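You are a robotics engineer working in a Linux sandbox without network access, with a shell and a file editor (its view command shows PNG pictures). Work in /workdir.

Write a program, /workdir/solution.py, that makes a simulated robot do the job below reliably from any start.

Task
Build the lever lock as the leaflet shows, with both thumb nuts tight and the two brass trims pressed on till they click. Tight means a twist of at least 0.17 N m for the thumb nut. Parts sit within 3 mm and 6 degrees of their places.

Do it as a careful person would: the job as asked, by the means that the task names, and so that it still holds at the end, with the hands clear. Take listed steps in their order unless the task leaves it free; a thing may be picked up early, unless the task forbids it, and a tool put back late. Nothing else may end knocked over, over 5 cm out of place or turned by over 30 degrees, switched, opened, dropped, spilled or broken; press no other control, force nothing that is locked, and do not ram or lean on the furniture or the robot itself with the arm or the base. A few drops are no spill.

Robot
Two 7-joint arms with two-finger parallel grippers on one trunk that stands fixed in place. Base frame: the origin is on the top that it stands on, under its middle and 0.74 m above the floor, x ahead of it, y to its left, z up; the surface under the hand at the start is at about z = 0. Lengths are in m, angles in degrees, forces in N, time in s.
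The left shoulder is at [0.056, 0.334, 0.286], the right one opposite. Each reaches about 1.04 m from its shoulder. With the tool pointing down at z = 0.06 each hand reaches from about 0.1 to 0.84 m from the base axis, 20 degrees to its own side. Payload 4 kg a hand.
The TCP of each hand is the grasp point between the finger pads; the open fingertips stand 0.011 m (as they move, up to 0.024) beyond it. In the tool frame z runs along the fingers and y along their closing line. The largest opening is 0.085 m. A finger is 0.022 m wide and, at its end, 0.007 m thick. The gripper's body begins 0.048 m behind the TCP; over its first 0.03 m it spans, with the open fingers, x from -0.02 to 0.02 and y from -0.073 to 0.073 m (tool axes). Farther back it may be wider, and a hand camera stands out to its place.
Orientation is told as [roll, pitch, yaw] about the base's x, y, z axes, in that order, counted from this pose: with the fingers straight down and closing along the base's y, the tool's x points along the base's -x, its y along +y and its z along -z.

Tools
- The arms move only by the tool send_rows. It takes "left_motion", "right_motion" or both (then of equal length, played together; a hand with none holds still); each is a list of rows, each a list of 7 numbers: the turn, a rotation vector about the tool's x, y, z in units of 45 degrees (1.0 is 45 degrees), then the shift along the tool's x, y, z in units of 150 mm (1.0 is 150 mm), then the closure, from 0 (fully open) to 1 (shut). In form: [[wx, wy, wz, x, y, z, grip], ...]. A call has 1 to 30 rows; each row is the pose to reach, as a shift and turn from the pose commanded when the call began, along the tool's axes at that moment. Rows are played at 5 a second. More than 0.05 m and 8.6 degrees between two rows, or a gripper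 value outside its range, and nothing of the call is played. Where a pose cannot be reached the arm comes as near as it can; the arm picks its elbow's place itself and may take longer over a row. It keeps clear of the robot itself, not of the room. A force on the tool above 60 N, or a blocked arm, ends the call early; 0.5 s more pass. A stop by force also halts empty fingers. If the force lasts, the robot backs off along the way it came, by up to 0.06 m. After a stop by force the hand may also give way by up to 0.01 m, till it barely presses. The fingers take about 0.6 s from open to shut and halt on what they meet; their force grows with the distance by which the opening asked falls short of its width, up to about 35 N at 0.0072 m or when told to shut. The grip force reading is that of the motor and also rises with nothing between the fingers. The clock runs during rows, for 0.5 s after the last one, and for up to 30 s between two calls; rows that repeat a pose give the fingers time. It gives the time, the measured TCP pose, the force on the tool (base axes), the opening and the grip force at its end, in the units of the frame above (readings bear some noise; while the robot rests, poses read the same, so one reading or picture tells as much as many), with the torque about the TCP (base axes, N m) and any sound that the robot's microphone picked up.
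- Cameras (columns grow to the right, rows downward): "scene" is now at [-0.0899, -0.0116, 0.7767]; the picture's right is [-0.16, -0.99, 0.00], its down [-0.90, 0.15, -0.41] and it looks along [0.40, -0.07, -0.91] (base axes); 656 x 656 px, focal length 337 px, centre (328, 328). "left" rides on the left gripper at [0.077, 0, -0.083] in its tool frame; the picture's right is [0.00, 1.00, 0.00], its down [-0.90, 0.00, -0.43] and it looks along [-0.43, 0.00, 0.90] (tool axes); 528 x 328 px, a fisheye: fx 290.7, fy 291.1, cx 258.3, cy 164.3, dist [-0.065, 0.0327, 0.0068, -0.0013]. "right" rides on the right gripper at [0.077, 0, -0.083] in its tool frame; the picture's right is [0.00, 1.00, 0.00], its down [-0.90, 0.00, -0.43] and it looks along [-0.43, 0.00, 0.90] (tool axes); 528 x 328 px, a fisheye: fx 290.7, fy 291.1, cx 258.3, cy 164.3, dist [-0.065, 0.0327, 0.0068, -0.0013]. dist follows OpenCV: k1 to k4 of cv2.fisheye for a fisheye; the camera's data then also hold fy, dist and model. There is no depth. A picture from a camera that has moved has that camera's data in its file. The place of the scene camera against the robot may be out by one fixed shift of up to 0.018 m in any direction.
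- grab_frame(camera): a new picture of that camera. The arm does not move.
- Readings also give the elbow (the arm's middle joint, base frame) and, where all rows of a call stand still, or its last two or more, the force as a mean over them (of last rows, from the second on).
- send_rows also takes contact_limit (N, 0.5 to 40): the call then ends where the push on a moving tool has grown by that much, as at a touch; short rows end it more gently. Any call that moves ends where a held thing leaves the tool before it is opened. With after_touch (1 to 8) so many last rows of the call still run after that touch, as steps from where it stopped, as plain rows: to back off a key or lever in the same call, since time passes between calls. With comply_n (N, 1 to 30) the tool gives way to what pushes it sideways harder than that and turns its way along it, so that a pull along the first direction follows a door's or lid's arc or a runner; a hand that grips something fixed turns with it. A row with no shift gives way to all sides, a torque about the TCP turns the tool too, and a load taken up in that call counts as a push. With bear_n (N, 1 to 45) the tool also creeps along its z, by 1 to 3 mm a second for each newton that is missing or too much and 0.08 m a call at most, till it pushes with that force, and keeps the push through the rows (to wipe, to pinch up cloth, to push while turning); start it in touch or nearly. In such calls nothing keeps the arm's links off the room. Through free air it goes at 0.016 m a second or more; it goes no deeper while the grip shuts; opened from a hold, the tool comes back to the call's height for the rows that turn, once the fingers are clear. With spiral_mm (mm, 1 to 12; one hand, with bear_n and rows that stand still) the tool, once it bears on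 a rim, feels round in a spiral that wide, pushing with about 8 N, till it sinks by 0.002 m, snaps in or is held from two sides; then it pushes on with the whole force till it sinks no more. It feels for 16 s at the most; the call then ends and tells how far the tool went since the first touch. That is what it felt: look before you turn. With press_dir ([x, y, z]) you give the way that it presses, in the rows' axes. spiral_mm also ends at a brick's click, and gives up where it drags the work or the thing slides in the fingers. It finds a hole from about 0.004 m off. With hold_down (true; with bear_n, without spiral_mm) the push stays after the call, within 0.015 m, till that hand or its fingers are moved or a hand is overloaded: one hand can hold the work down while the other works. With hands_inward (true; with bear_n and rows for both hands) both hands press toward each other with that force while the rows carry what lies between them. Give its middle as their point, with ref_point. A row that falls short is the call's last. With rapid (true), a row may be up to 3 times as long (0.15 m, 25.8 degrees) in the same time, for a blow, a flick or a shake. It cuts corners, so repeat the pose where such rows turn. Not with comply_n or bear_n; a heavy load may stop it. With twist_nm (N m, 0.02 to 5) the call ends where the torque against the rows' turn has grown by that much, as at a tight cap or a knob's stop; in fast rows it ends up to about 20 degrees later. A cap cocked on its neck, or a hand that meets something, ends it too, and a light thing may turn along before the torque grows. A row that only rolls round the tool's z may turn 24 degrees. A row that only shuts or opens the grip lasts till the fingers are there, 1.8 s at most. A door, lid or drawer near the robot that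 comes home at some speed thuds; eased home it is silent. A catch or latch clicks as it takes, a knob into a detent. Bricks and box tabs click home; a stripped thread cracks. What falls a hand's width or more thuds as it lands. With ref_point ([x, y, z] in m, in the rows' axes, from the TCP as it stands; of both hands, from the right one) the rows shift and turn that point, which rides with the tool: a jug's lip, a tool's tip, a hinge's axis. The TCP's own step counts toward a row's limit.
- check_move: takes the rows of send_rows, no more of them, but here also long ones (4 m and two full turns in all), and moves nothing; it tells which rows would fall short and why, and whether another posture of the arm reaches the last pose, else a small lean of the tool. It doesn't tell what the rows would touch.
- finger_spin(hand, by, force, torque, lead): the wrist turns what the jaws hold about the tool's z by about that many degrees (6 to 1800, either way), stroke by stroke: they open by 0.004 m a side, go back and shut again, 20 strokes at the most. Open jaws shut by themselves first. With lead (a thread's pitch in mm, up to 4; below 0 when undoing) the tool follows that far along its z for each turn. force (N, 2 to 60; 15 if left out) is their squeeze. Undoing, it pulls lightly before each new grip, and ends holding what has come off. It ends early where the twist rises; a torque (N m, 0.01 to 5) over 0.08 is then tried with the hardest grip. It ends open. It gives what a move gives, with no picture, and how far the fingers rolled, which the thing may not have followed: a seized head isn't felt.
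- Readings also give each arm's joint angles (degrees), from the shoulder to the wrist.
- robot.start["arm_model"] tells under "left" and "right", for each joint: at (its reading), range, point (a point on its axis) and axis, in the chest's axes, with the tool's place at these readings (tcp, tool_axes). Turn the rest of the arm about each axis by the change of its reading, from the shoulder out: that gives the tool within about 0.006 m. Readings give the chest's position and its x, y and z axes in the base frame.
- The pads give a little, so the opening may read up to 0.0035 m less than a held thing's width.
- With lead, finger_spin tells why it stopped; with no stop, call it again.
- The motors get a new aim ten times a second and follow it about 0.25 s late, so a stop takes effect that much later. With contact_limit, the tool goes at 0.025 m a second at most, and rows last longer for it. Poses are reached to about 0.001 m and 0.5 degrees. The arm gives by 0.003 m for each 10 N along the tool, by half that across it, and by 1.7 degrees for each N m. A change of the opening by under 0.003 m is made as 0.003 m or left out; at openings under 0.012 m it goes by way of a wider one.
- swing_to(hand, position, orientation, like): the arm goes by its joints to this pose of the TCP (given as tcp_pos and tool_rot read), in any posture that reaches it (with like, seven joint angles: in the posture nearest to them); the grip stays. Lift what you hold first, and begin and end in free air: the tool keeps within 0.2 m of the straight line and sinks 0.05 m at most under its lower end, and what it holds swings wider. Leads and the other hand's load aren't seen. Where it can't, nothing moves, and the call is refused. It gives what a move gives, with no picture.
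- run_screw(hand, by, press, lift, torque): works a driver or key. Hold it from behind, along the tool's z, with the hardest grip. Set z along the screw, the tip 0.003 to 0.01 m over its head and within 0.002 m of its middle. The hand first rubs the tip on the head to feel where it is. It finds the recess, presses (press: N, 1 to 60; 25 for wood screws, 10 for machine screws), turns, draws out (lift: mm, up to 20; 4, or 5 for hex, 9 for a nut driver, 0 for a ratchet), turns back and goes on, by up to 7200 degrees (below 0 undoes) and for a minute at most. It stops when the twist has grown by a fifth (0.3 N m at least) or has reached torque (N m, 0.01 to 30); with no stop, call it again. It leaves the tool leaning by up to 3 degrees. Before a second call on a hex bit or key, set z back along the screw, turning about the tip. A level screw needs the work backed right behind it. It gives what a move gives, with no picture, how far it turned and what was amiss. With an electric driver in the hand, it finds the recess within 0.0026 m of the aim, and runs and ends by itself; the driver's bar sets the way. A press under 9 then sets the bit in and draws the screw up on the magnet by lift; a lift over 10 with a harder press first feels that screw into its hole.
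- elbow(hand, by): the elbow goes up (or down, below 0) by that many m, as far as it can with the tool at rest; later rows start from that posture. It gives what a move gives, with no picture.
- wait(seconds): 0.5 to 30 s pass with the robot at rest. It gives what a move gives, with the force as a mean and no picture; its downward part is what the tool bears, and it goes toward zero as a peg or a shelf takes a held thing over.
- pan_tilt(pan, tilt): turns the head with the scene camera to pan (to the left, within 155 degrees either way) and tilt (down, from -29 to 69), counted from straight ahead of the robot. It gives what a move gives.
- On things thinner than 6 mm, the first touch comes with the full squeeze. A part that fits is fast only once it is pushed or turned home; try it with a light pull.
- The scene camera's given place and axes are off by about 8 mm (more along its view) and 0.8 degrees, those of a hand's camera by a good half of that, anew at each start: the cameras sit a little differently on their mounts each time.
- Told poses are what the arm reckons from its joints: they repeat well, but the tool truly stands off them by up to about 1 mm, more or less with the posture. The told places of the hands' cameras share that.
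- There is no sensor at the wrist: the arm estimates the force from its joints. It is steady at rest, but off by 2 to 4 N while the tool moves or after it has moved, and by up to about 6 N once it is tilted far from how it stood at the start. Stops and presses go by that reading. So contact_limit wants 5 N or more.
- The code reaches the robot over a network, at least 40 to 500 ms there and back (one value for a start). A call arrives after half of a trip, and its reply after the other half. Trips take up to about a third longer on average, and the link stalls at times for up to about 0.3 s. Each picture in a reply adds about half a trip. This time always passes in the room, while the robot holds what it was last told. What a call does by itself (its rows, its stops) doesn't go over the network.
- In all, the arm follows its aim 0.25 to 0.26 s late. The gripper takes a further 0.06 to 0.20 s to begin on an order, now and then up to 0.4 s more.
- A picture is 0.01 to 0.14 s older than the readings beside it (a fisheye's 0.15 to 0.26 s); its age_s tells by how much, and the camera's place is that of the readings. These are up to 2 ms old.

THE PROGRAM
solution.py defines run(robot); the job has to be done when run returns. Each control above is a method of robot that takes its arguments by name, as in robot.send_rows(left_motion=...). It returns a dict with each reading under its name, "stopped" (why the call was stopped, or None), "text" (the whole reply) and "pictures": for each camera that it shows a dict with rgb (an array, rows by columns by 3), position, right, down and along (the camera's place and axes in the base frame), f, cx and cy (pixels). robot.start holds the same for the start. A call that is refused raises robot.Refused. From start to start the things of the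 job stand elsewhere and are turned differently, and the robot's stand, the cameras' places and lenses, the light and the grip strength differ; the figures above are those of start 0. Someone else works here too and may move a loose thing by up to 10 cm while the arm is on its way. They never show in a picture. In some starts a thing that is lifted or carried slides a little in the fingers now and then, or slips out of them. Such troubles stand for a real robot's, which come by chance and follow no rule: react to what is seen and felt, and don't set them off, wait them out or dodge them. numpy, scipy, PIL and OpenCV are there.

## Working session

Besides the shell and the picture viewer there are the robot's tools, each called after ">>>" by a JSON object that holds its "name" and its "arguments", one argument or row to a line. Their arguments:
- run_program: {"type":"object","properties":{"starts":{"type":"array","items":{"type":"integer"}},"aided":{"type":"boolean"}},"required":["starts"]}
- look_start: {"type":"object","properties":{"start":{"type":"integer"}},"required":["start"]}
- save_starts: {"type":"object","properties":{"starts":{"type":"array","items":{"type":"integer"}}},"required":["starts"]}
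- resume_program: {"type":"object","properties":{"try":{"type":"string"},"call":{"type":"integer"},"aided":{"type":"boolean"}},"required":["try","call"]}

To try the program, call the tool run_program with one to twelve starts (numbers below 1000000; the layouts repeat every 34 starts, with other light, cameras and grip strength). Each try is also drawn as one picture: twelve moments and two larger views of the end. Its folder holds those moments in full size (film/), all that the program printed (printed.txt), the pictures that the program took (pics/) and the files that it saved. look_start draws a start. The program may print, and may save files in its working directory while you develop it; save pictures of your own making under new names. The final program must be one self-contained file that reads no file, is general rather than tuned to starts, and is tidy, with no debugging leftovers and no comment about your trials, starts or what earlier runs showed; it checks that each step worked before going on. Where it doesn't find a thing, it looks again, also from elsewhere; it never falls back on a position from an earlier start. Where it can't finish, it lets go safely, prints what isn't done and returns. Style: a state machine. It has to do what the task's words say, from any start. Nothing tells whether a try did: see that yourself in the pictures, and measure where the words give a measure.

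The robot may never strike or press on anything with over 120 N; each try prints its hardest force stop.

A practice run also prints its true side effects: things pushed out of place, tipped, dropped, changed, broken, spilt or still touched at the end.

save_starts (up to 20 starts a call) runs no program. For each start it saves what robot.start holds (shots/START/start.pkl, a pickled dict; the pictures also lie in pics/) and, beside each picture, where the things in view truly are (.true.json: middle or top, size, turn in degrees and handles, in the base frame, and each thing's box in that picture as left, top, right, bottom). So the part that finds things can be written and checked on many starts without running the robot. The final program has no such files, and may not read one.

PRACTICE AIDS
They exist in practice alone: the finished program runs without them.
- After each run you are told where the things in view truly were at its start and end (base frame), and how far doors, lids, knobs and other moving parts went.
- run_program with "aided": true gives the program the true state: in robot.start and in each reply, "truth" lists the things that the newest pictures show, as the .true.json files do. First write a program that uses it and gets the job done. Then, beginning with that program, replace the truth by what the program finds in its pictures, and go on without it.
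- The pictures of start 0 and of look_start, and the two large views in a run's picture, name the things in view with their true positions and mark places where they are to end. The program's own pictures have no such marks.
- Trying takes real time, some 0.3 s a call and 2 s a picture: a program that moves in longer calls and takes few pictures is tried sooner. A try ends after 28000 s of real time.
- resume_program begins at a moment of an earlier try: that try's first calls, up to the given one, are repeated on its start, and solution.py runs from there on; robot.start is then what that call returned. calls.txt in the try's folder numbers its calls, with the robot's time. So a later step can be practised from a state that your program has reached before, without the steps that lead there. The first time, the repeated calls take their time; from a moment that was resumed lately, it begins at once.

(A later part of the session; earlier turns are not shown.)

```bash
cd /workdir && cat src/60_arm.py src/70_planning.py
```

```text
# ----------------------------------------------------------------------------------------------
# The robot's controls
# ----------------------------------------------------------------------------------------------

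class Arm:
    def __init__(self, cell, side):
        self.cell, self.side = cell, side
        self.limb = Limb(cell.reading["arm_model"][side], np.array(cell.reading["chest position"]))
        self.aim, self.asked_opening = self.tool, WIDE
        self.mount, self.frames = CAMERA_MOUNT, []
        self.load, self.gripped = NO_LOAD, None
        self.lens = self.picture(cell.reading["pictures"][side])

    def read(self, name):
        return np.array(self.cell.reading[f"{self.side}_{name}"], float)

    @property
    def tool(self):
        pose = shift(*self.read("tcp_pos") * 1000)
        pose[:3, :3] = Rotation.from_euler("xyz", self.read("tool_rot"), degrees=True).as_matrix()
        return pose @ DOWN

    @property
    def opening(self):
        return float(self.read("width")) * 1000

    @property
    def joints(self):
        return self.read("joint angles")

    @property
    def twist(self):
        """The torque round the upright on the hand, in N m: the mean of its reading and of what the arm's give tells."""
        return (self.read("wrist_torque")[2] + yaw_of(self.tool @ inverse(self.aim)) / 1.7) / 2

    @property
    def balls(self):
        return arm_balls(self.limb, self.joints, self.load)

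    def play(self, poses, opening=None, **options):
        """Plays one row for each pose, with one opening or one for each; tells why the call was stopped, if it was."""
        openings = np.broadcast_to(self.asked_opening if opening is None else opening, len(poses))
        self.asked_opening = float(openings[-1])
        steps = [inverse(self.aim) @ pose for pose in poses]
        rows = np.c_[[rotation_vector(step) / 45 for step in steps], [step[:3, 3] / 150 for step in steps],
                     np.clip(1 - openings / WIDE, 0, 1)].tolist()
        reply = self.cell.call("send_rows", **{f"{self.side}_motion": rows}, **options)
        stopped = reply["stopped"] or ("out of reach" in reply["text"] and "out of reach")
        if stopped and "row's line" in stopped:
            way = poses[-1][:3, 3] - self.aim[:3, 3]
            self.aim = between(self.aim, poses[-1], (self.tool[:3, 3] - self.aim[:3, 3]) @ way / (way @ way + 1e-9))
        else:
            self.aim = self.tool if stopped else poses[-1]
        self.check_grip(reply)
        return stopped

    def check_grip(self, reply):
        if self.gripped and ("left the tool" in (reply["stopped"] or "") or self.opening < 2):
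            self.load, self.gripped = NO_LOAD, None
            raise Slipped(f"it slipped out of the {self.side} hand")
        if self.gripped and self.opening < self.gripped - 3.5:
            self.gripped = self.opening
            raise Trouble(f"it has turned in the {self.side} hand")

    def move(self, target, opening=None, step=45.0, rest=0, **options):
        """Goes straight to the target, `step` mm a row."""
        start, change = self.aim, inverse(self.aim) @ target
        count = int(max(length(change[:3, 3]) / step, length(rotation_vector(change)) / 8)) + 1
        poses = [between(start, target, (row + 1) / count) for row in range(count)] + [target] * rest
        for first in range(0, len(poses), 30):
            stopped = self.play(poses[first:first + 30], opening, **options)
            if stopped:
                return stopped
        return None

    def feel(self, target, step=1.2):
        """Goes gently toward the target, until something stops it twice; tells whether it got there."""
        return any(not self.move(target, step=step, contact_limit=6) or length((self.aim - target)[:3, 3]) < 1.5 for _ in range(2))

    def open(self, opening=WIDE):
        self.load, self.gripped = NO_LOAD, None
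        if opening != self.asked_opening:
            self.play([self.aim] * 3, opening)

    def close_on(self, width):
        """Shuts the fingers; tells whether they met something of this width."""
        self.play([self.aim] * 3, 0)
        return self.holds(width)

    def holds(self, width):
        return abs(self.opening - width + 0.5) < 2.5

    def swing(self, joints, tool=None, halvings=3):
        """Goes by the joints to this posture. A swing that is refused is made in halves or, if it is short, in rows."""
        tool = self.limb.frames(joints)[2] if tool is None else tool
        angles = Rotation.from_matrix((tool @ DOWN)[:3, :3]).as_euler("xyz", degrees=True)
        try:
            reply = self.cell.call("swing_to", hand=self.side, position=(tool[:3, 3] / 1000).tolist(),
                                   orientation=angles.tolist(), like=joints.tolist())
        except NoWay:
            if np.abs(joints - self.joints).max() > 25 and halvings:
                self.swing((joints + self.joints) / 2, None, halvings - 1)
                return self.swing(joints, tool, halvings - 1)
            if np.abs(joints - self.joints).max() > 25:
                raise
            stopped = self.move(tool, step=15, contact_limit=15)
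        else:
            stopped = reply["stopped"]
            self.aim = self.tool if stopped else tool
            self.check_grip(reply)
        if stopped or length(self.tool[:3, 3] - tool[:3, 3]) > 15:
            raise Trouble(f"the {self.side} arm was stopped on its way")

    def rise(self):
        above = raised(self.aim, self.load)
        above = self.cell.room.aloft(above, self.load) if self.cell.room else above
        if above[2, 3] > self.aim[2, 3] + 3:
            self.move(above, step=25)

    def picture(self, frame):
        """The frame as a picture from this hand; the first ones with open fingers also place the camera."""
        if self.opening > WIDE - 0.6 and len(self.frames) < 8:
            mount, worth = measure_mount([*self.frames, frame], self.mount if self.frames else None)
            if worth > 0.62:
                self.mount, self.frames = mount, [*self.frames, frame]
        picture = Picture(frame, self.side, self.tool, self.opening)
        picture.pose = self.tool @ self.mount
        return picture

    def look(self):
        time.sleep(0.3)
        picture = self.picture(self.cell.call("grab_frame", camera=self.side)["pictures"][self.side])
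        picture.balls = np.r_[self.balls[:12], self.cell.other(self).balls]
        return picture


class Cell:
    """The robot with both arms, in its room."""

    def __init__(self, robot):
        self.robot, self.reading = robot, robot.start
        self.arms = [Arm(self, side) for side in ("left", "right")]
        self.room, self.sounds = None, collections.Counter()

    def call(self, name, **arguments):
        try:
            reply = getattr(self.robot, name)(**arguments)
        except self.robot.Refused as refusal:
            raise NoWay(f"{name} was refused: {refusal}") from None
        if "left_tcp_pos" in reply:
            self.reading = reply
        for line in reply["text"].splitlines():
            if line.startswith("heard:"):
                self.sounds.update(line[6:].replace(",", " ").split())
        return reply

    def other(self, arm):
        return self.arms[arm is self.arms[0]]

    def travel(self, arm, tools, roomy=False):
        """Takes the hand to the first pose, in a posture from which it can go straight on to the others."""
        for first in self.room.aloft(tools[0], arm.load), tools[0]:
            if path := self.room.stance(arm.limb, [first, *tools], roomy):
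                break
        else:
            raise NoWay(f"the {arm.side} hand does not reach there")
        arm.rise()
        stops = self.clear_route(arm, path)
        for joints in stops[:-1]:
            arm.swing(joints)
        arm.swing(stops[-1], first)
        if first[2, 3] > tools[0][2, 3]:
            arm.move(tools[0], step=15, contact_limit=12)

    def clear_route(self, arm, path):
        """Postures that lead the arm to the path's start. The other arm makes way, or else is passed where it stands."""
        other, there = self.other(arm), np.concatenate([arm_balls(arm.limb, joints) for joints in path])
        route = self.room.route(arm.limb, arm.joints, path[0], arm.load)
        if route and self.make_way(other, np.r_[route[1], there]):
            return route[0]
        if self.make_way(other, there) or (self.make_way(arm, other.balls[4:] + (0, 0, 0, 60)) and self.make_way(other, there)):
            if route := self.room.route(arm.limb, arm.joints, path[0], arm.load, other.balls):
                return route[0]
        raise NoWay(f"the {arm.side} hand finds no way there")

    def passes(self, arm, tool):
        """Whether the arm can go straight to this pose from where it is, clear of the room and the other arm."""
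        joints = arm.joints
        for share in np.linspace(0.2, 1, 5):
            joints = arm.limb.solve(joints, between(arm.aim, tool, share))
            balls = arm_balls(arm.limb, joints, arm.load)
            if not arm.limb.easy(joints, 0.3) or min(self.room.gap(balls), ball_gap(balls, self.other(arm).balls) - 15) < 8:
                return False
        return True

    def bring(self, arm, tools, points, things):
        """Like `travel`, for a hand whose load, with these points, is to stay low over the things on the bench."""
        path = self.room.stance(arm.limb, tools)
        ends = np.array([arm.aim[:3, 3], tools[0][:3, 3]])
        relief = Relief(ends.mean(0), things, length(ends[1] - ends[0]) / 2 + 350)
        route = path and self.room.skim(arm.limb, arm.joints, path[0], arm.load, points, relief)
        if not route or not self.make_way(self.other(arm), np.concatenate([route[1], *(arm_balls(arm.limb, joints) for joints in path)])):
            note("high carry")
            return self.travel(arm, [raised(tools[0], arm.load), *tools])
        stops = route[0]
        arm.move(shift(z=max(0, arm.limb.frames(stops[0])[2][2, 3] - arm.aim[2, 3])) @ arm.aim, step=8)
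        for joints in stops[1:]:
            arm.swing(joints)

    def make_way(self, arm, swept):
        """Parks the arm clear of the swept balls, if it is among them; tells whether it is clear now."""
        enough = min(35, ball_gap(arm.balls[:1], swept) - 8)
        if ball_gap(arm.balls, swept) > enough:
            return True
        arm.rise()
        spots = []
        for bearing, radius, height in itertools.product(range(-160, 161, 16), (130, 200, 300, 420, 560), (340, 480)):
            joints = self.room.tucked(arm.limb, np.r_[bearing, 20, 0, 90, 0, 70, arm.joints[6]], radius, height)
            balls = arm_balls(arm.limb, joints, arm.load)
            gap = ball_gap(balls, swept)
            if gap > enough and self.room.gap(balls) > 20 and arm.limb.within(joints):
                behind = any(self.room.gap(arm_balls(arm.limb, share)) < 0 for share in np.linspace(joints, [0, *joints[1:]], 12))
                spots.append((np.abs(joints - arm.joints).max() - 0.4 * min(gap, 250) + 150 * behind, joints))
        spots = [joints for _, joints in sorted(spots, key=lambda spot: spot[0])]
        for joints, effort in (*zip(spots[:20], itertools.repeat(0)), *zip(spots[:9:4], itertools.repeat(1000))):
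            route = self.room.route(arm.limb, arm.joints, joints, arm.load, self.other(arm).balls, effort)
            if route:
                for stop in route[0]:
                    arm.swing(stop)
                return True
        return False

    def stand_back(self, point):
        """Takes each arm away from the point and from the other arm, as far as that can be done."""
        for arm in self.arms:
            with contextlib.suppress(NoWay):
                self.make_way(arm, np.r_[[[*point, 200]], self.other(arm).balls[4:] + (0, 0, 0, 60)])


# ----------------------------------------------------------------------------------------------
# Choosing how to hold a part so that it can be both taken and put in its place
# ----------------------------------------------------------------------------------------------

# Ways to hold a part, as arrays: the tool's poses in the part's axes, the part's widths, the costs,
# and numbers that are alike where the tool is turned alike.
Holds = collections.namedtuple("Holds", "tools widths costs attitudes")
Stand = collections.namedtuple("Stand", "cost tool opening pose")
Plan = collections.namedtuple("Plan", "cost part arm held width take put final")

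LEANS = [0, *(sign * lean for lean in (5, 10, 15, 20, *range(28, 180, 8)) for sign in (1, -1))]
STEEPEST = 60.5
STROKE, POKE = 96, 13


def holds_from(rows):
    tools, widths, costs = map(np.array, zip(*rows))
    _, attitudes = np.unique(np.round(tools[:, :3, :3] * 50).astype(int).reshape(-1, 9), axis=0, return_inverse=True)
    return Holds(tools, widths, costs, attitudes.ravel())


@functools.cache
def holds_of(kind, rescue=False):
    """All ways to hold the part; those that have less of it between the pads cost more."""
    rows = []
    for grip, side, lean in itertools.product([*kind.grips, *kind.rescue * rescue], (-90, 90)[:1 + kind.turns % 2], LEANS):
        closing = turn(y=90) if grip.yaw is None else turn(z=grip.yaw)
        tool = shift(*grip.point) @ closing @ tool_at((0, 0, 0), side, lean)
        acrosses = (0, 4, -4, 7.5, -7.5, 9, -9)[:7 if rescue or kind in LEVERS else 5]
        for (rank, share), across in itertools.product(enumerate((1, 0.78, 0.57, 0.42, 0.25)), acrosses):
            if grip.depth * share > 2:
                rows.append((tool @ shift(across, 0, grip.depth * share - tip_depth(grip.width)), grip.width,
                             grip.cost + 0.6 * rank + abs(across) / 5 + 4 * (kind is KNOB and lean < -10)))
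    return holds_from(rows)


def way_out(tool):
    """The steepest direction in which the pads slide off what they hold."""
    return unit(UP - tool[:3, 1] * tool[2, 1])


def backed(tool, distance):
    return shift(*way_out(tool) * distance) @ tool


def swung(start, end):
    """The shortest turn from one direction to another."""
    return turn(*unit(np.cross(start, end) + (1e-9, 0, 0)) * np.degrees(np.arccos(np.clip(start @ end, -1, 1))))


def load_of(kind, held):
    """Balls round a part that is held in this pose of the tool's axes."""
    box = np.array(list(itertools.product(*np.linspace(kind.shape.points.min(0), kind.shape.points.max(0), 3).T)))
    return np.c_[apply(held, box), np.full(len(box), 4)]


@functools.cache
def outer_faces(kind):
    """The faces of the part's hull, each as its normal divided by its distance from the centre of mass."""
    planes = np.unique(ConvexHull(kind.shape.points - kind.shape.centre).equations.round(3), axis=0)
    return planes[:, :3] / -planes[:, 3:]


def tumbles(kind, tool, width, tried):
    """Ways to let go of a part that is held so: the directions in its axes that point down, the heights and the costs.

    What counts most is how near to a good rest the part will topple. Directions near the `tried` ones cost more."""
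< truncated lines 309-312 >
...np.r_[np.eye(3), -np.eye(3)]
    for _ in range(6):
        landed = unit(faces[np.argmax(landed @ faces.T, -1)])
    part, hand = ((points @ downs.T).max(0) for points in (kind.shape.points, apply(tool, hand_corners(width + 10))))
    heights, upright = np.maximum(0, 0.8 + hand - part), downs @ tool[:3, 2]
    costs = 12 * np.arccos(np.clip((landed @ good.T).max(-1), -1, 1)).mean(1) + 2 * np.arccos(np.clip((downs @ good.T).max(1), -1, 1))
    costs += 4 * sum(downs @ old > 0.96 for old in tried)
    usable = (upright > 0.52) & (np.ptp(kind.shape.points @ downs.T, axis=0) < 100)
    return downs, heights, np.where(usable, costs + heights / 3 + 2 * (1 - upright), np.inf)


def strokes(nut, tool):
    """The poses between which the tool turns to run the nut down."""
    return [about(nut, share * STROKE) @ tool for share in (-0.5, 0, 0.5)]


def strain(limb, tool):
    """The cost of the arm's posture at this tool pose."""
    bend = limb.bend(tool)
    if not 22 < bend < 146:
        return np.inf
    roll, across = abs(limb.sketch(tool)[6]), length(tool[:2, 3] - limb.shoulder[:2] * (1, -1))
    cost = max(0, 45 - bend) / 15 + max(0, bend - 135) / 10 + roll / 400 + max(0, roll - 150) / 8
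    return cost + np.interp(across, (80, 140, 280), (12, 1.4, 0))


class Site:
    """A pose at which a part is to be taken or put, among the things round it.

    At its `seat` in the lock a steep slant costs more, and a nut needs room for the hand's strokes.
    Only the holds with the indices `among` are thought of. In a tight spot the fingers may come down `askew`,
    opened wider, and turn the part by that angle as they shut. Their closing line may slope by the sine `roll`.
    Tool poses near the `failed` ones cost more. The pads open by `play` more than the part's width as they pass it."""

    def __init__(self, room, kind, pose, things, holds, failed, seat=False, among=slice(None), askew=0, roll=0.6, play=1.5):
        self.room, self.kind, self.pose, self.holds, self.failed, self.seat = room, kind, pose, holds, failed, seat
        self.around, self.owns, self.play = Relief(apply(pose, kind.middle), things), {}, play
        self.wider, pose = round(26 * np.tan(np.radians(abs(askew)))), about(pose @ shift(*kind.middle), askew) @ pose
        self.poses, self.strains = pose @ np.array(kind.twins), {}
        slants = np.full((len(holds.costs), len(self.poses)), np.inf)
        if not askew or self.around.headroom(apply(pose, 0.8 * kind.shape.points + 0.2 * kind.middle)) > 0:
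            slants[among] = self._slants(self.poses @ holds.tools[among, None], holds.widths[among, None] + self.wider, roll)
        self.costs = slants / 12 + (np.maximum(slants - 20, 0) / 6 if seat else 0) + np.sqrt(abs(askew)) / 2
        self.floors = self.costs.min(1)
        self.fingers, self.reaches = functools.cache(self._fingers), functools.cache(self._reaches)

    def _own_room(self, points, way=UP):
        """How far the points could go on against this direction before one of them meets the part itself."""
        key = tuple(np.round(way * 30))
        if key not in self.owns:
            frame = shift(z=300) @ swung(way, UP) @ shift(*-apply(self.pose, self.kind.middle))
            self.owns[key] = frame, Relief(frame[:3, 3] * 0, [(self.kind.shape, frame @ self.pose)])
        frame, relief = self.owns[key]
        return relief.headroom(apply(frame, points))

    def _slants(self, tools, widths, roll):
        """How much each of these tool poses slants, the closing line's slope counted in; infinite where it is of no use."""
        slants, slopes = np.degrees(np.arccos(np.clip(-tools[..., 2, 2], -1, 1))), np.abs(tools[..., 2, 1])
        usable = (slants <= STEEPEST) & (slopes < roll)
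        for width in np.unique(widths):
            some = usable & (widths == width)
            near, clear = (hand_corners(width + play) @ tools[some][:, :3, :3].transpose(0, 2, 1) + tools[some][:, None, :3, 3]
                           for play in (1.5, self.play))
            usable[some] = (self.around.headroom(near) > 0) & ((self._own_room(clear) > 0) | (slopes[some] > 0.03))
        return np.where(usable, slants + 20 * slopes, np.inf)

    def _fingers(self, hold, twin):
        """The cost of the cramped room that the fingers have here, and how far to open them; None if they have none."""
        tool, width = self.poses[twin] @ self.holds.tools[hold], self.holds.widths[hold] + self.wider
        way = way_out(tool)
        if self._own_room(apply(tool, hand_points(width + self.play)), way) < 0:
            return None
        for cost, spare, margin in ((0, 10, 3), (0.3, 6, 2.5), (0.8, 4.5, 1.5), (1.6, 4, 0.5), (3, 3, 0), (6, 1, 0)):
            points = apply(tool, hand_points(width - self.wider, width + spare))
            swept = points + np.arange(0, 61 if way[2] < 0.999 else 1, 10)[:, None, None] * way
            if self.around.headroom(swept, margin).min() > 0.4 and self._own_room(points[-2 * len(FINGER_BODY.points):], way) > 0:
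                if self.room.clearance(points[::7]) > margin:
                    cost += sum(3 for old in self.failed if np.all(apart(old, tool) < (8, 12)))
                    return cost, max(width + max(spare, 3), 12.5)
        return None

    def _reaches(self, limb, hold, twin):
        """Whether the arm can come down here."""
        tool = self.poses[twin] @ self.holds.tools[hold]
        turns = strokes(self.poses[twin], tool) if self.seat and self.kind is NUT else []
        way = [backed(tool, 45), tool] if abs(tool[2, 1]) > 0.05 else [tool]
        return bool(self.room.stance(limb, [raised(way[0], load_of(self.kind, inverse(self.holds.tools[hold]))), *way, *turns]))

    def stand(self, arm, hold, limit=np.inf):
        """The best way under the limit for this arm to stand here with the hold of this index; None if there is none."""
        best, twins = None, np.flatnonzero(self.costs[hold] < limit)
        attitudes = {twin: (arm.side, twin, self.holds.attitudes[hold]) for twin in twins}
        for twin, attitude in attitudes.items():
            if attitude not in self.strains:
                self.strains[attitude] = strain(arm.limb, self.poses[twin] @ self.holds.tools[hold])
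        for cost, twin in sorted((self.costs[hold, twin] + self.strains[attitudes[twin]], twin) for twin in twins):
            if cost < limit and (room := self.fingers(hold, twin)) and cost + room[0] < limit:
                if self.reaches(arm.limb, hold, twin):
                    limit = cost + room[0]
                    best = Stand(limit, self.poses[twin] @ self.holds.tools[hold], room[1], self.poses[twin])
                else:
                    self.strains[attitudes[twin]] = np.inf
        return best

    def handy(self, arms):
        """Indices of the holds that can be used here, as far as the tool's attitude tells."""
        holds, found = np.argsort(self.holds.costs + self.floors)[:np.isfinite(self.floors).sum()], set()
        for hold, attitude in zip(holds, self.holds.attitudes[holds]):
            if attitude not in found and any(self.stand(arm, hold) for arm in arms):
                found.add(attitude)
        return holds[np.isin(self.holds.attitudes[holds], list(found))]


def best_plan(arms, part, here, there, limit=np.inf):
    """The cheapest way under the limit for one arm to bring the part from one site to the other, or None."""
    best, holds = None, here.holds
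    floors = holds.costs + here.floors + there.floors
    for hold in np.argsort(floors):
        if floors[hold] >= limit:
            break
        for arm in arms:
            put = there.stand(arm, hold, limit - holds.costs[hold] - here.floors[hold])
            take = put and here.stand(arm, hold, limit - holds.costs[hold] - put.cost)
            if take:
                limit = holds.costs[hold] + take.cost + put.cost
                best = Plan(limit, part, arm, inverse(holds.tools[hold]), holds.widths[hold], take, put, there.seat)
    return best


class Planner:
    def __init__(self, bench):
        self.bench, self.failed, self.tumbled, self.begun = bench, [], [], 0.0

    def in_time(self, options, seconds):
        """The options that come up before the present plan has taken this long."""
        return itertools.takewhile(lambda _: time.process_time() < self.begun + seconds, options)

    def site(self, part, pose, holds=None, **options):
        return Site(self.bench.room, part.kind, pose, self.bench.things(part), holds or holds_of(part.kind), self.failed, **options)

    def free_spots(self, part):
        """Places on the bench where the part can be set down, those with most room and nearest the case first."""
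        spots = apply(self.bench.case, grid(range(-400, 341, 30), range(-280, 181, 30), 0))
        things = [apply(self.bench.case, CASE.points[::5]), *(other.points for other in self.bench.loose if other is not part)]
        room = self.bench.room
        gaps = np.min([cdist(spots[:, :2], np.concatenate(things)[:, :2]).min(1), room.workplace(spots),
                       room.robot(spots + 100 * UP) - 40], 0) - part.kind.radius
        covered = np.any([Delaunay(points[:, :2]).find_simplex(spots[:, :2]) >= 0 for points in things], 0)
        costs = length(spots - self.bench.case[:3, 3]) - 5 * np.minimum(gaps, 50)
        return spaced((spots[index] for index in np.argsort(costs) if gaps[index] > 12 and not covered[index]), 80)

    def stops(self, part, spot):
        """The poses in which the part can rest at this spot."""
        return [planar(*spot, yaw) @ rest for rest in part.kind.rests
                for yaw in range(0, 360 // (part.kind.turns if abs(rest[2, 2]) > 0.99 else 1), 45)]

    def plan(self, arms, parts, goal):
        """How to bring one of the parts to the goal or to a stop on the way, or with no goal aside; None if there is no way."""
        first, self.begun = parts[0], time.process_time()
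        if goal is None or (first.strayed and first.kind not in (KEY, KNOB) and first.kind.tilt(first.pose) > 12):
            return self.rescue(arms, first)
        there = self.site(first, goal, seat=True)
        best = self._cheapest(arms, [(part, self.site(part, part.pose)) for part in parts], there)
        if not best or best.take.opening < best.width + 3.5:
            skews = [(part, self.site(part, part.pose, askew=askew)) for askew in (12, -12, 24, -24, 36, -36)
                     for part in parts if part.kind.turns < ROUND or 10 < tilt_of(part.pose) < 170]
            best = self._cheapest(arms, skews, there, best)
        return best or self.rescue(arms, first)

    def _cheapest(self, arms, heres, there, best=None):
        for part, here in self.in_time(heres, 50):
            best = best_plan(arms, part, here, there, best.cost if best else np.inf) or best
        if best and (best.cost < 10 or len(heres) > 2):
            return best
        puts, limit = there.handy(arms), best.cost - 3 if best else np.inf
        for part, here in self.in_time(heres, 60):
            takes = here.handy(arms)
            for count, spot in enumerate(self.in_time(self.free_spots(part)[:24] if len(takes) and len(puts) else [], 60)):
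                if best and count > 2 - len(heres):
                    break
                for stop in self.stops(part, spot):
                    second = best_plan(arms, part, self.site(part, stop, among=puts), there, limit)
                    first = second and best_plan(arms, part, here, self.site(part, stop, among=takes), limit - second.cost)
                    if first:
                        best, limit = first, first.cost + second.cost - 1
        return best

    def stand(self, plan, pose, **options):
        """The stand for the plan's arm and hold with the part in this pose; None if there is none."""
        holds = holds_from([(inverse(plan.held), plan.width, 0)])
        return self.site(plan.part, pose, holds, play=4, **options).stand(plan.arm, 0)

    def rescue(self, arms, part):
        """How to take a part that lies badly and to let it go at a free spot, as near to upright as can be; or None."""
        holds, best, tried = holds_of(part.kind, rescue=True), None, set()
        ends = functools.cache(lambda hold: tumbles(part.kind, holds.tools[hold], holds.widths[hold], self.tumbled)[2].min())
        for askew in self.in_time((0, 15, -15, 30, -30), 100):
            here = self.site(part, part.pose, holds, askew=askew)
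            floors = {hold: holds.costs[hold] + here.floors[hold] + ends(hold) for hold in np.flatnonzero(np.isfinite(here.floors))}
            for hold, arm in itertools.product(sorted(floors, key=floors.get), arms):
                limit, attitude = best.cost if best else np.inf, (arm.side, holds.attitudes[hold])
                if floors[hold] >= limit or len(tried) > (8 if best else 40):
                    break
                if attitude not in tried and (take := here.stand(arm, hold, limit - holds.costs[hold] - ends(hold))):
                    tried.add(attitude)
                    best = self.way_down(Plan(holds.costs[hold] + take.cost, part, arm, inverse(holds.tools[hold]),
                                              holds.widths[hold], take, None, False), limit) or best
        return best

    def way_down(self, plan, limit=np.inf):
        """The plan changed so that it lets the held part go on the bench; None if that cannot be done under the limit."""
        kind, spots = plan.part.kind, self.free_spots(plan.part)[:6]
        for down, height, cost in sorted(zip(*tumbles(kind, inverse(plan.held), plan.width, self.tumbled)), key=lambda way: way[2]):
            for spot in spots if plan.cost + cost < limit else []:
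                poses = (planar(*spot[:2], height, yaw) @ kind.resting(swung(down, -UP)) for yaw in range(0, 360, 45))
                if stands := [stand for pose in poses if (stand := self.stand(plan, pose, roll=0.85))]:
                    return plan._replace(cost=plan.cost + cost, put=min(stands, key=lambda stand: stand.cost), final=False)
        return None

    def pokes(self, arms, part):
        """Arms and tool poses that have both fingertips on a fitted part, beside its hole; the best first."""
        top = *part.kind.middle[:2], part.kind.shape.high[2] + 1
        holds = holds_from([(tool_at(top, yaw, lean) @ shift(-11 * np.sign(lean), 0, -tip_depth(POKE)), POKE, 0)
                            for yaw in range(0, 360 // part.kind.turns, 30) for lean in LEANS[:11]])
        site = self.site(part, part.pose, holds)
        options = [(stand.cost + rank - tilt_of(stand.tool) / 4, arm, stand.tool) for rank, arm in enumerate(arms)
                   for hold in range(len(holds.costs)) if (stand := site.stand(arm, hold))]
        if not options:
            raise NoWay("no hand gets there to press")
        return [option[1:] for option in sorted(options, key=lambda option: option[0])]
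```

```bash
cd /workdir && cat dev/t_dead.py; cat dev/r_inj.py; nproc; free -g; ls dev; df -h /workdir | tail -1
```

```text
# a part falls at a random place between where it lay and the case: does the planner get it to its seat?
exec(open('/workdir/dev/fake.py').read())
src=open('/workdir/dev/t_plan.py').read(); exec(src[src.index('KINDS='):src.index("if __name__")])
Arm.picture=lambda s,f: Picture(f,s.side,s.tool,s.opening)
def land(K,T,z=0):
    f=outer_faces(K); d=-T[2,:3]
    for _ in range(8): d=unit(f[np.argmax(f@d)])
    return planar(*apply(T,K.middle)[:2],z,0)@K.resting(swung(T[:3,:3]@d,-UP)@shift(*-T[:3,3])@T)
def test(k,seed):
  _,b=setup(k); cell=Cell(Fake(k)); pl=Planner(b); rng=np.random.default_rng(k+100*seed)
  for K,G in STEPS:
    old=b.of_kind(K)[:1]; b.loose=[q for q in b.loose if q not in old]
    origin=old[0].middle if old else pl.free_spots(Part(K,np.eye(4)))[rng.integers(12)]
    for _ in range(200):
        s=rng.uniform(0,1)**2; p=origin*(1-s)+b.case[:3,3]*s+rng.normal(0,25,3)
        side=K.rests[0] if rng.uniform()<0.5 else K.sides[rng.integers(len(K.sides))]
        T=land(K,planar(*p[:2],0,rng.uniform(0,360))@K.resting(side)); pts=apply(T,K.shape.points)
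        rel=Relief(T[:3,3],b.things()); h=-rel.headroom(pts-(0,0,0))
        if h>0.5:
            T=shift(z=h)@T; pts=apply(T,K.shape.points); low=pts[pts[:,2]<h+0.5]
            if h>9 or np.mean(rel.headroom(low[:,None])<0.6)<0.9: continue
        if b.ours(pts).all() and b.room.workplace(pts).min()>1: break
    else: b.fitted.append((K,G)); continue
    part=Part(K,T,1,strayed=True); b.loose.append(part); out=[]; t0=time.time(); ok=False; pl.tumbled.clear(); worst=0
    for _ in range(6):
        t1=time.time(); p=pl.plan(cell.arms,[part],b.case@shift(z=K.drop)@G); worst=max(worst,time.time()-t1)
        if not p: out.append('NONE'); break
        out.append(f'{p.arm.side[0]} w{p.width:.0f} {180-tilt_of(p.take.tool):.0f}/{180-tilt_of(p.put.tool):.0f} c{p.cost:.0f}')
        if p.final: ok=True; break
        if K.tilt(p.put.pose)>12: pl.tumbled.append(-p.put.pose[2,:3])
        part.pose=land(K,p.put.pose); out[-1]+=f'>{K.tilt(part.pose):.0f}'
    near=min((cdist(apply(T,K.shape.points[::3])[:,:2],apply(P,S.points[::3])[:,:2]).min() for S,P in b.things(part)))
    print('OK  ' if ok else 'DEAD',k,seed,K.name,'tilt %.0f'%K.tilt(T),'at',apply(inverse(b.case),apply(T,K.middle)).round(),'near %.0f room %.0f'%(near,b.room.clearance(apply(T,K.shape.points))),'%.0fs'%worst,*out,sep=' | ',flush=True)
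    if not ok: pickle.dump((k,len(b.fitted),T),open(f'/tmp/dead_{k}_{seed}_{len(b.fitted)}.pkl','wb'))
    b.loose.remove(part); b.fitted.append((K,G))
if __name__=='__main__':
  for k in range('ab'.index(sys.argv[1]),34,2): test(k,int(sys.argv[2]))


# ---- injected drops ----
_START=int(os.getcwd().split('start')[-1]); _R=np.random.default_rng(_START)
_EVERY=int(open('/workdir/dev/every.txt').read())
_DROPS={s:(_R.choice(['lift','mid','mid','case','high']),_R.uniform(0.15,0.95)) for s in range(20) if (s+_START)%_EVERY==0}
def _drop(job,where):
    arm=job.arm; note('INJECT',job.kind.name,where,apply(inverse(job.bench.case),apply(arm.tool@job.plan.held,job.kind.middle)))
    g=arm.gripped; arm.gripped=None; arm.play([arm.aim]*4,arm.opening+10); arm.gripped=g; arm.play([arm.aim]*3,0)
    note('INJECT failed',arm.opening)
_bring=Cell.bring
def _brought(self,arm,tools,points,things):
    job=_G['job']; d=_DROPS.pop(len(job.bench.fitted),None)
    if not d: return _bring(self,arm,tools,points,things)
    if d[0]=='lift': _drop(job,'lift')
    if d[0]=='high': arm.move(shift(z=25)@arm.aim,step=8); _drop(job,'high')
    total=length((tools[0]-arm.aim)[:2,3]); sw=Arm.swing
    def swing(a,*x):
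        sw(a,*x)
        if a is arm and d[0]=='mid' and length((tools[0]-arm.aim)[:2,3])<d[1]*total: _drop(job,'mid')
    Arm.swing=swing
    try: _bring(self,arm,tools,points,things)
    finally: Arm.swing=sw
    _drop(job,'case')
Cell.bring=_brought
2
               total        used        free      shared  buff/cache   available
Mem:               3           0           3           0           0           3
Swap:              0           0           0
ba0.py
ba1.py
ba2.py
base0.py
bench
bot.py
cam.py
case0.pkl
case1.pkl
cases.pkl
cl.py
col0.pkl
col0.py
e1.py
ed.py
every.txt
ex1.py
fake.py
final.py
final_v12.py
fing.py
fing2.py
gather.py
mem.sh
parts0.py
parts1.py
pk.py
q1.py
r_dev.py
r_drop.py
r_inj.py
r_knob.py
r_prof.py
r_stop.py
r_survey.py
r_wig.py
samples
scene0.py
spr_held.pkl
spr_seat.pkl
stats.py
t_aims.py
t_block.py
t_cover.py
t_dead.py
t_ex.py
t_ex2.py
t_exam.py
t_find.py
t_flip.py
t_flip2.py
t_fo.py
t_fo2.py
t_fo3.py
t_fol.py
t_fol2.py
t_fplan.py
t_ins.py
t_insp.py
t_knob.py
t_map.py
t_moves.py
t_np.py
t_nut.py
t_nut2.py
t_plan.py
t_re.py
t_share.py
t_sit.py
t_sit2.py
t_slot.py
t_sp.py
t_sp2.py
t_sp3.py
t_sp4.py
t_spr.py
t_spr2.py
t_spr3.py
t_spr4.py
t_spr5.py
t_spr6.py
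t_stat.py
t_survey.py
t_tangle.py
t_tum.py
tmp.py
tools.py
v_gauge.py
v_last.py
/dev/vda        252G   62G   21G  76% /
```

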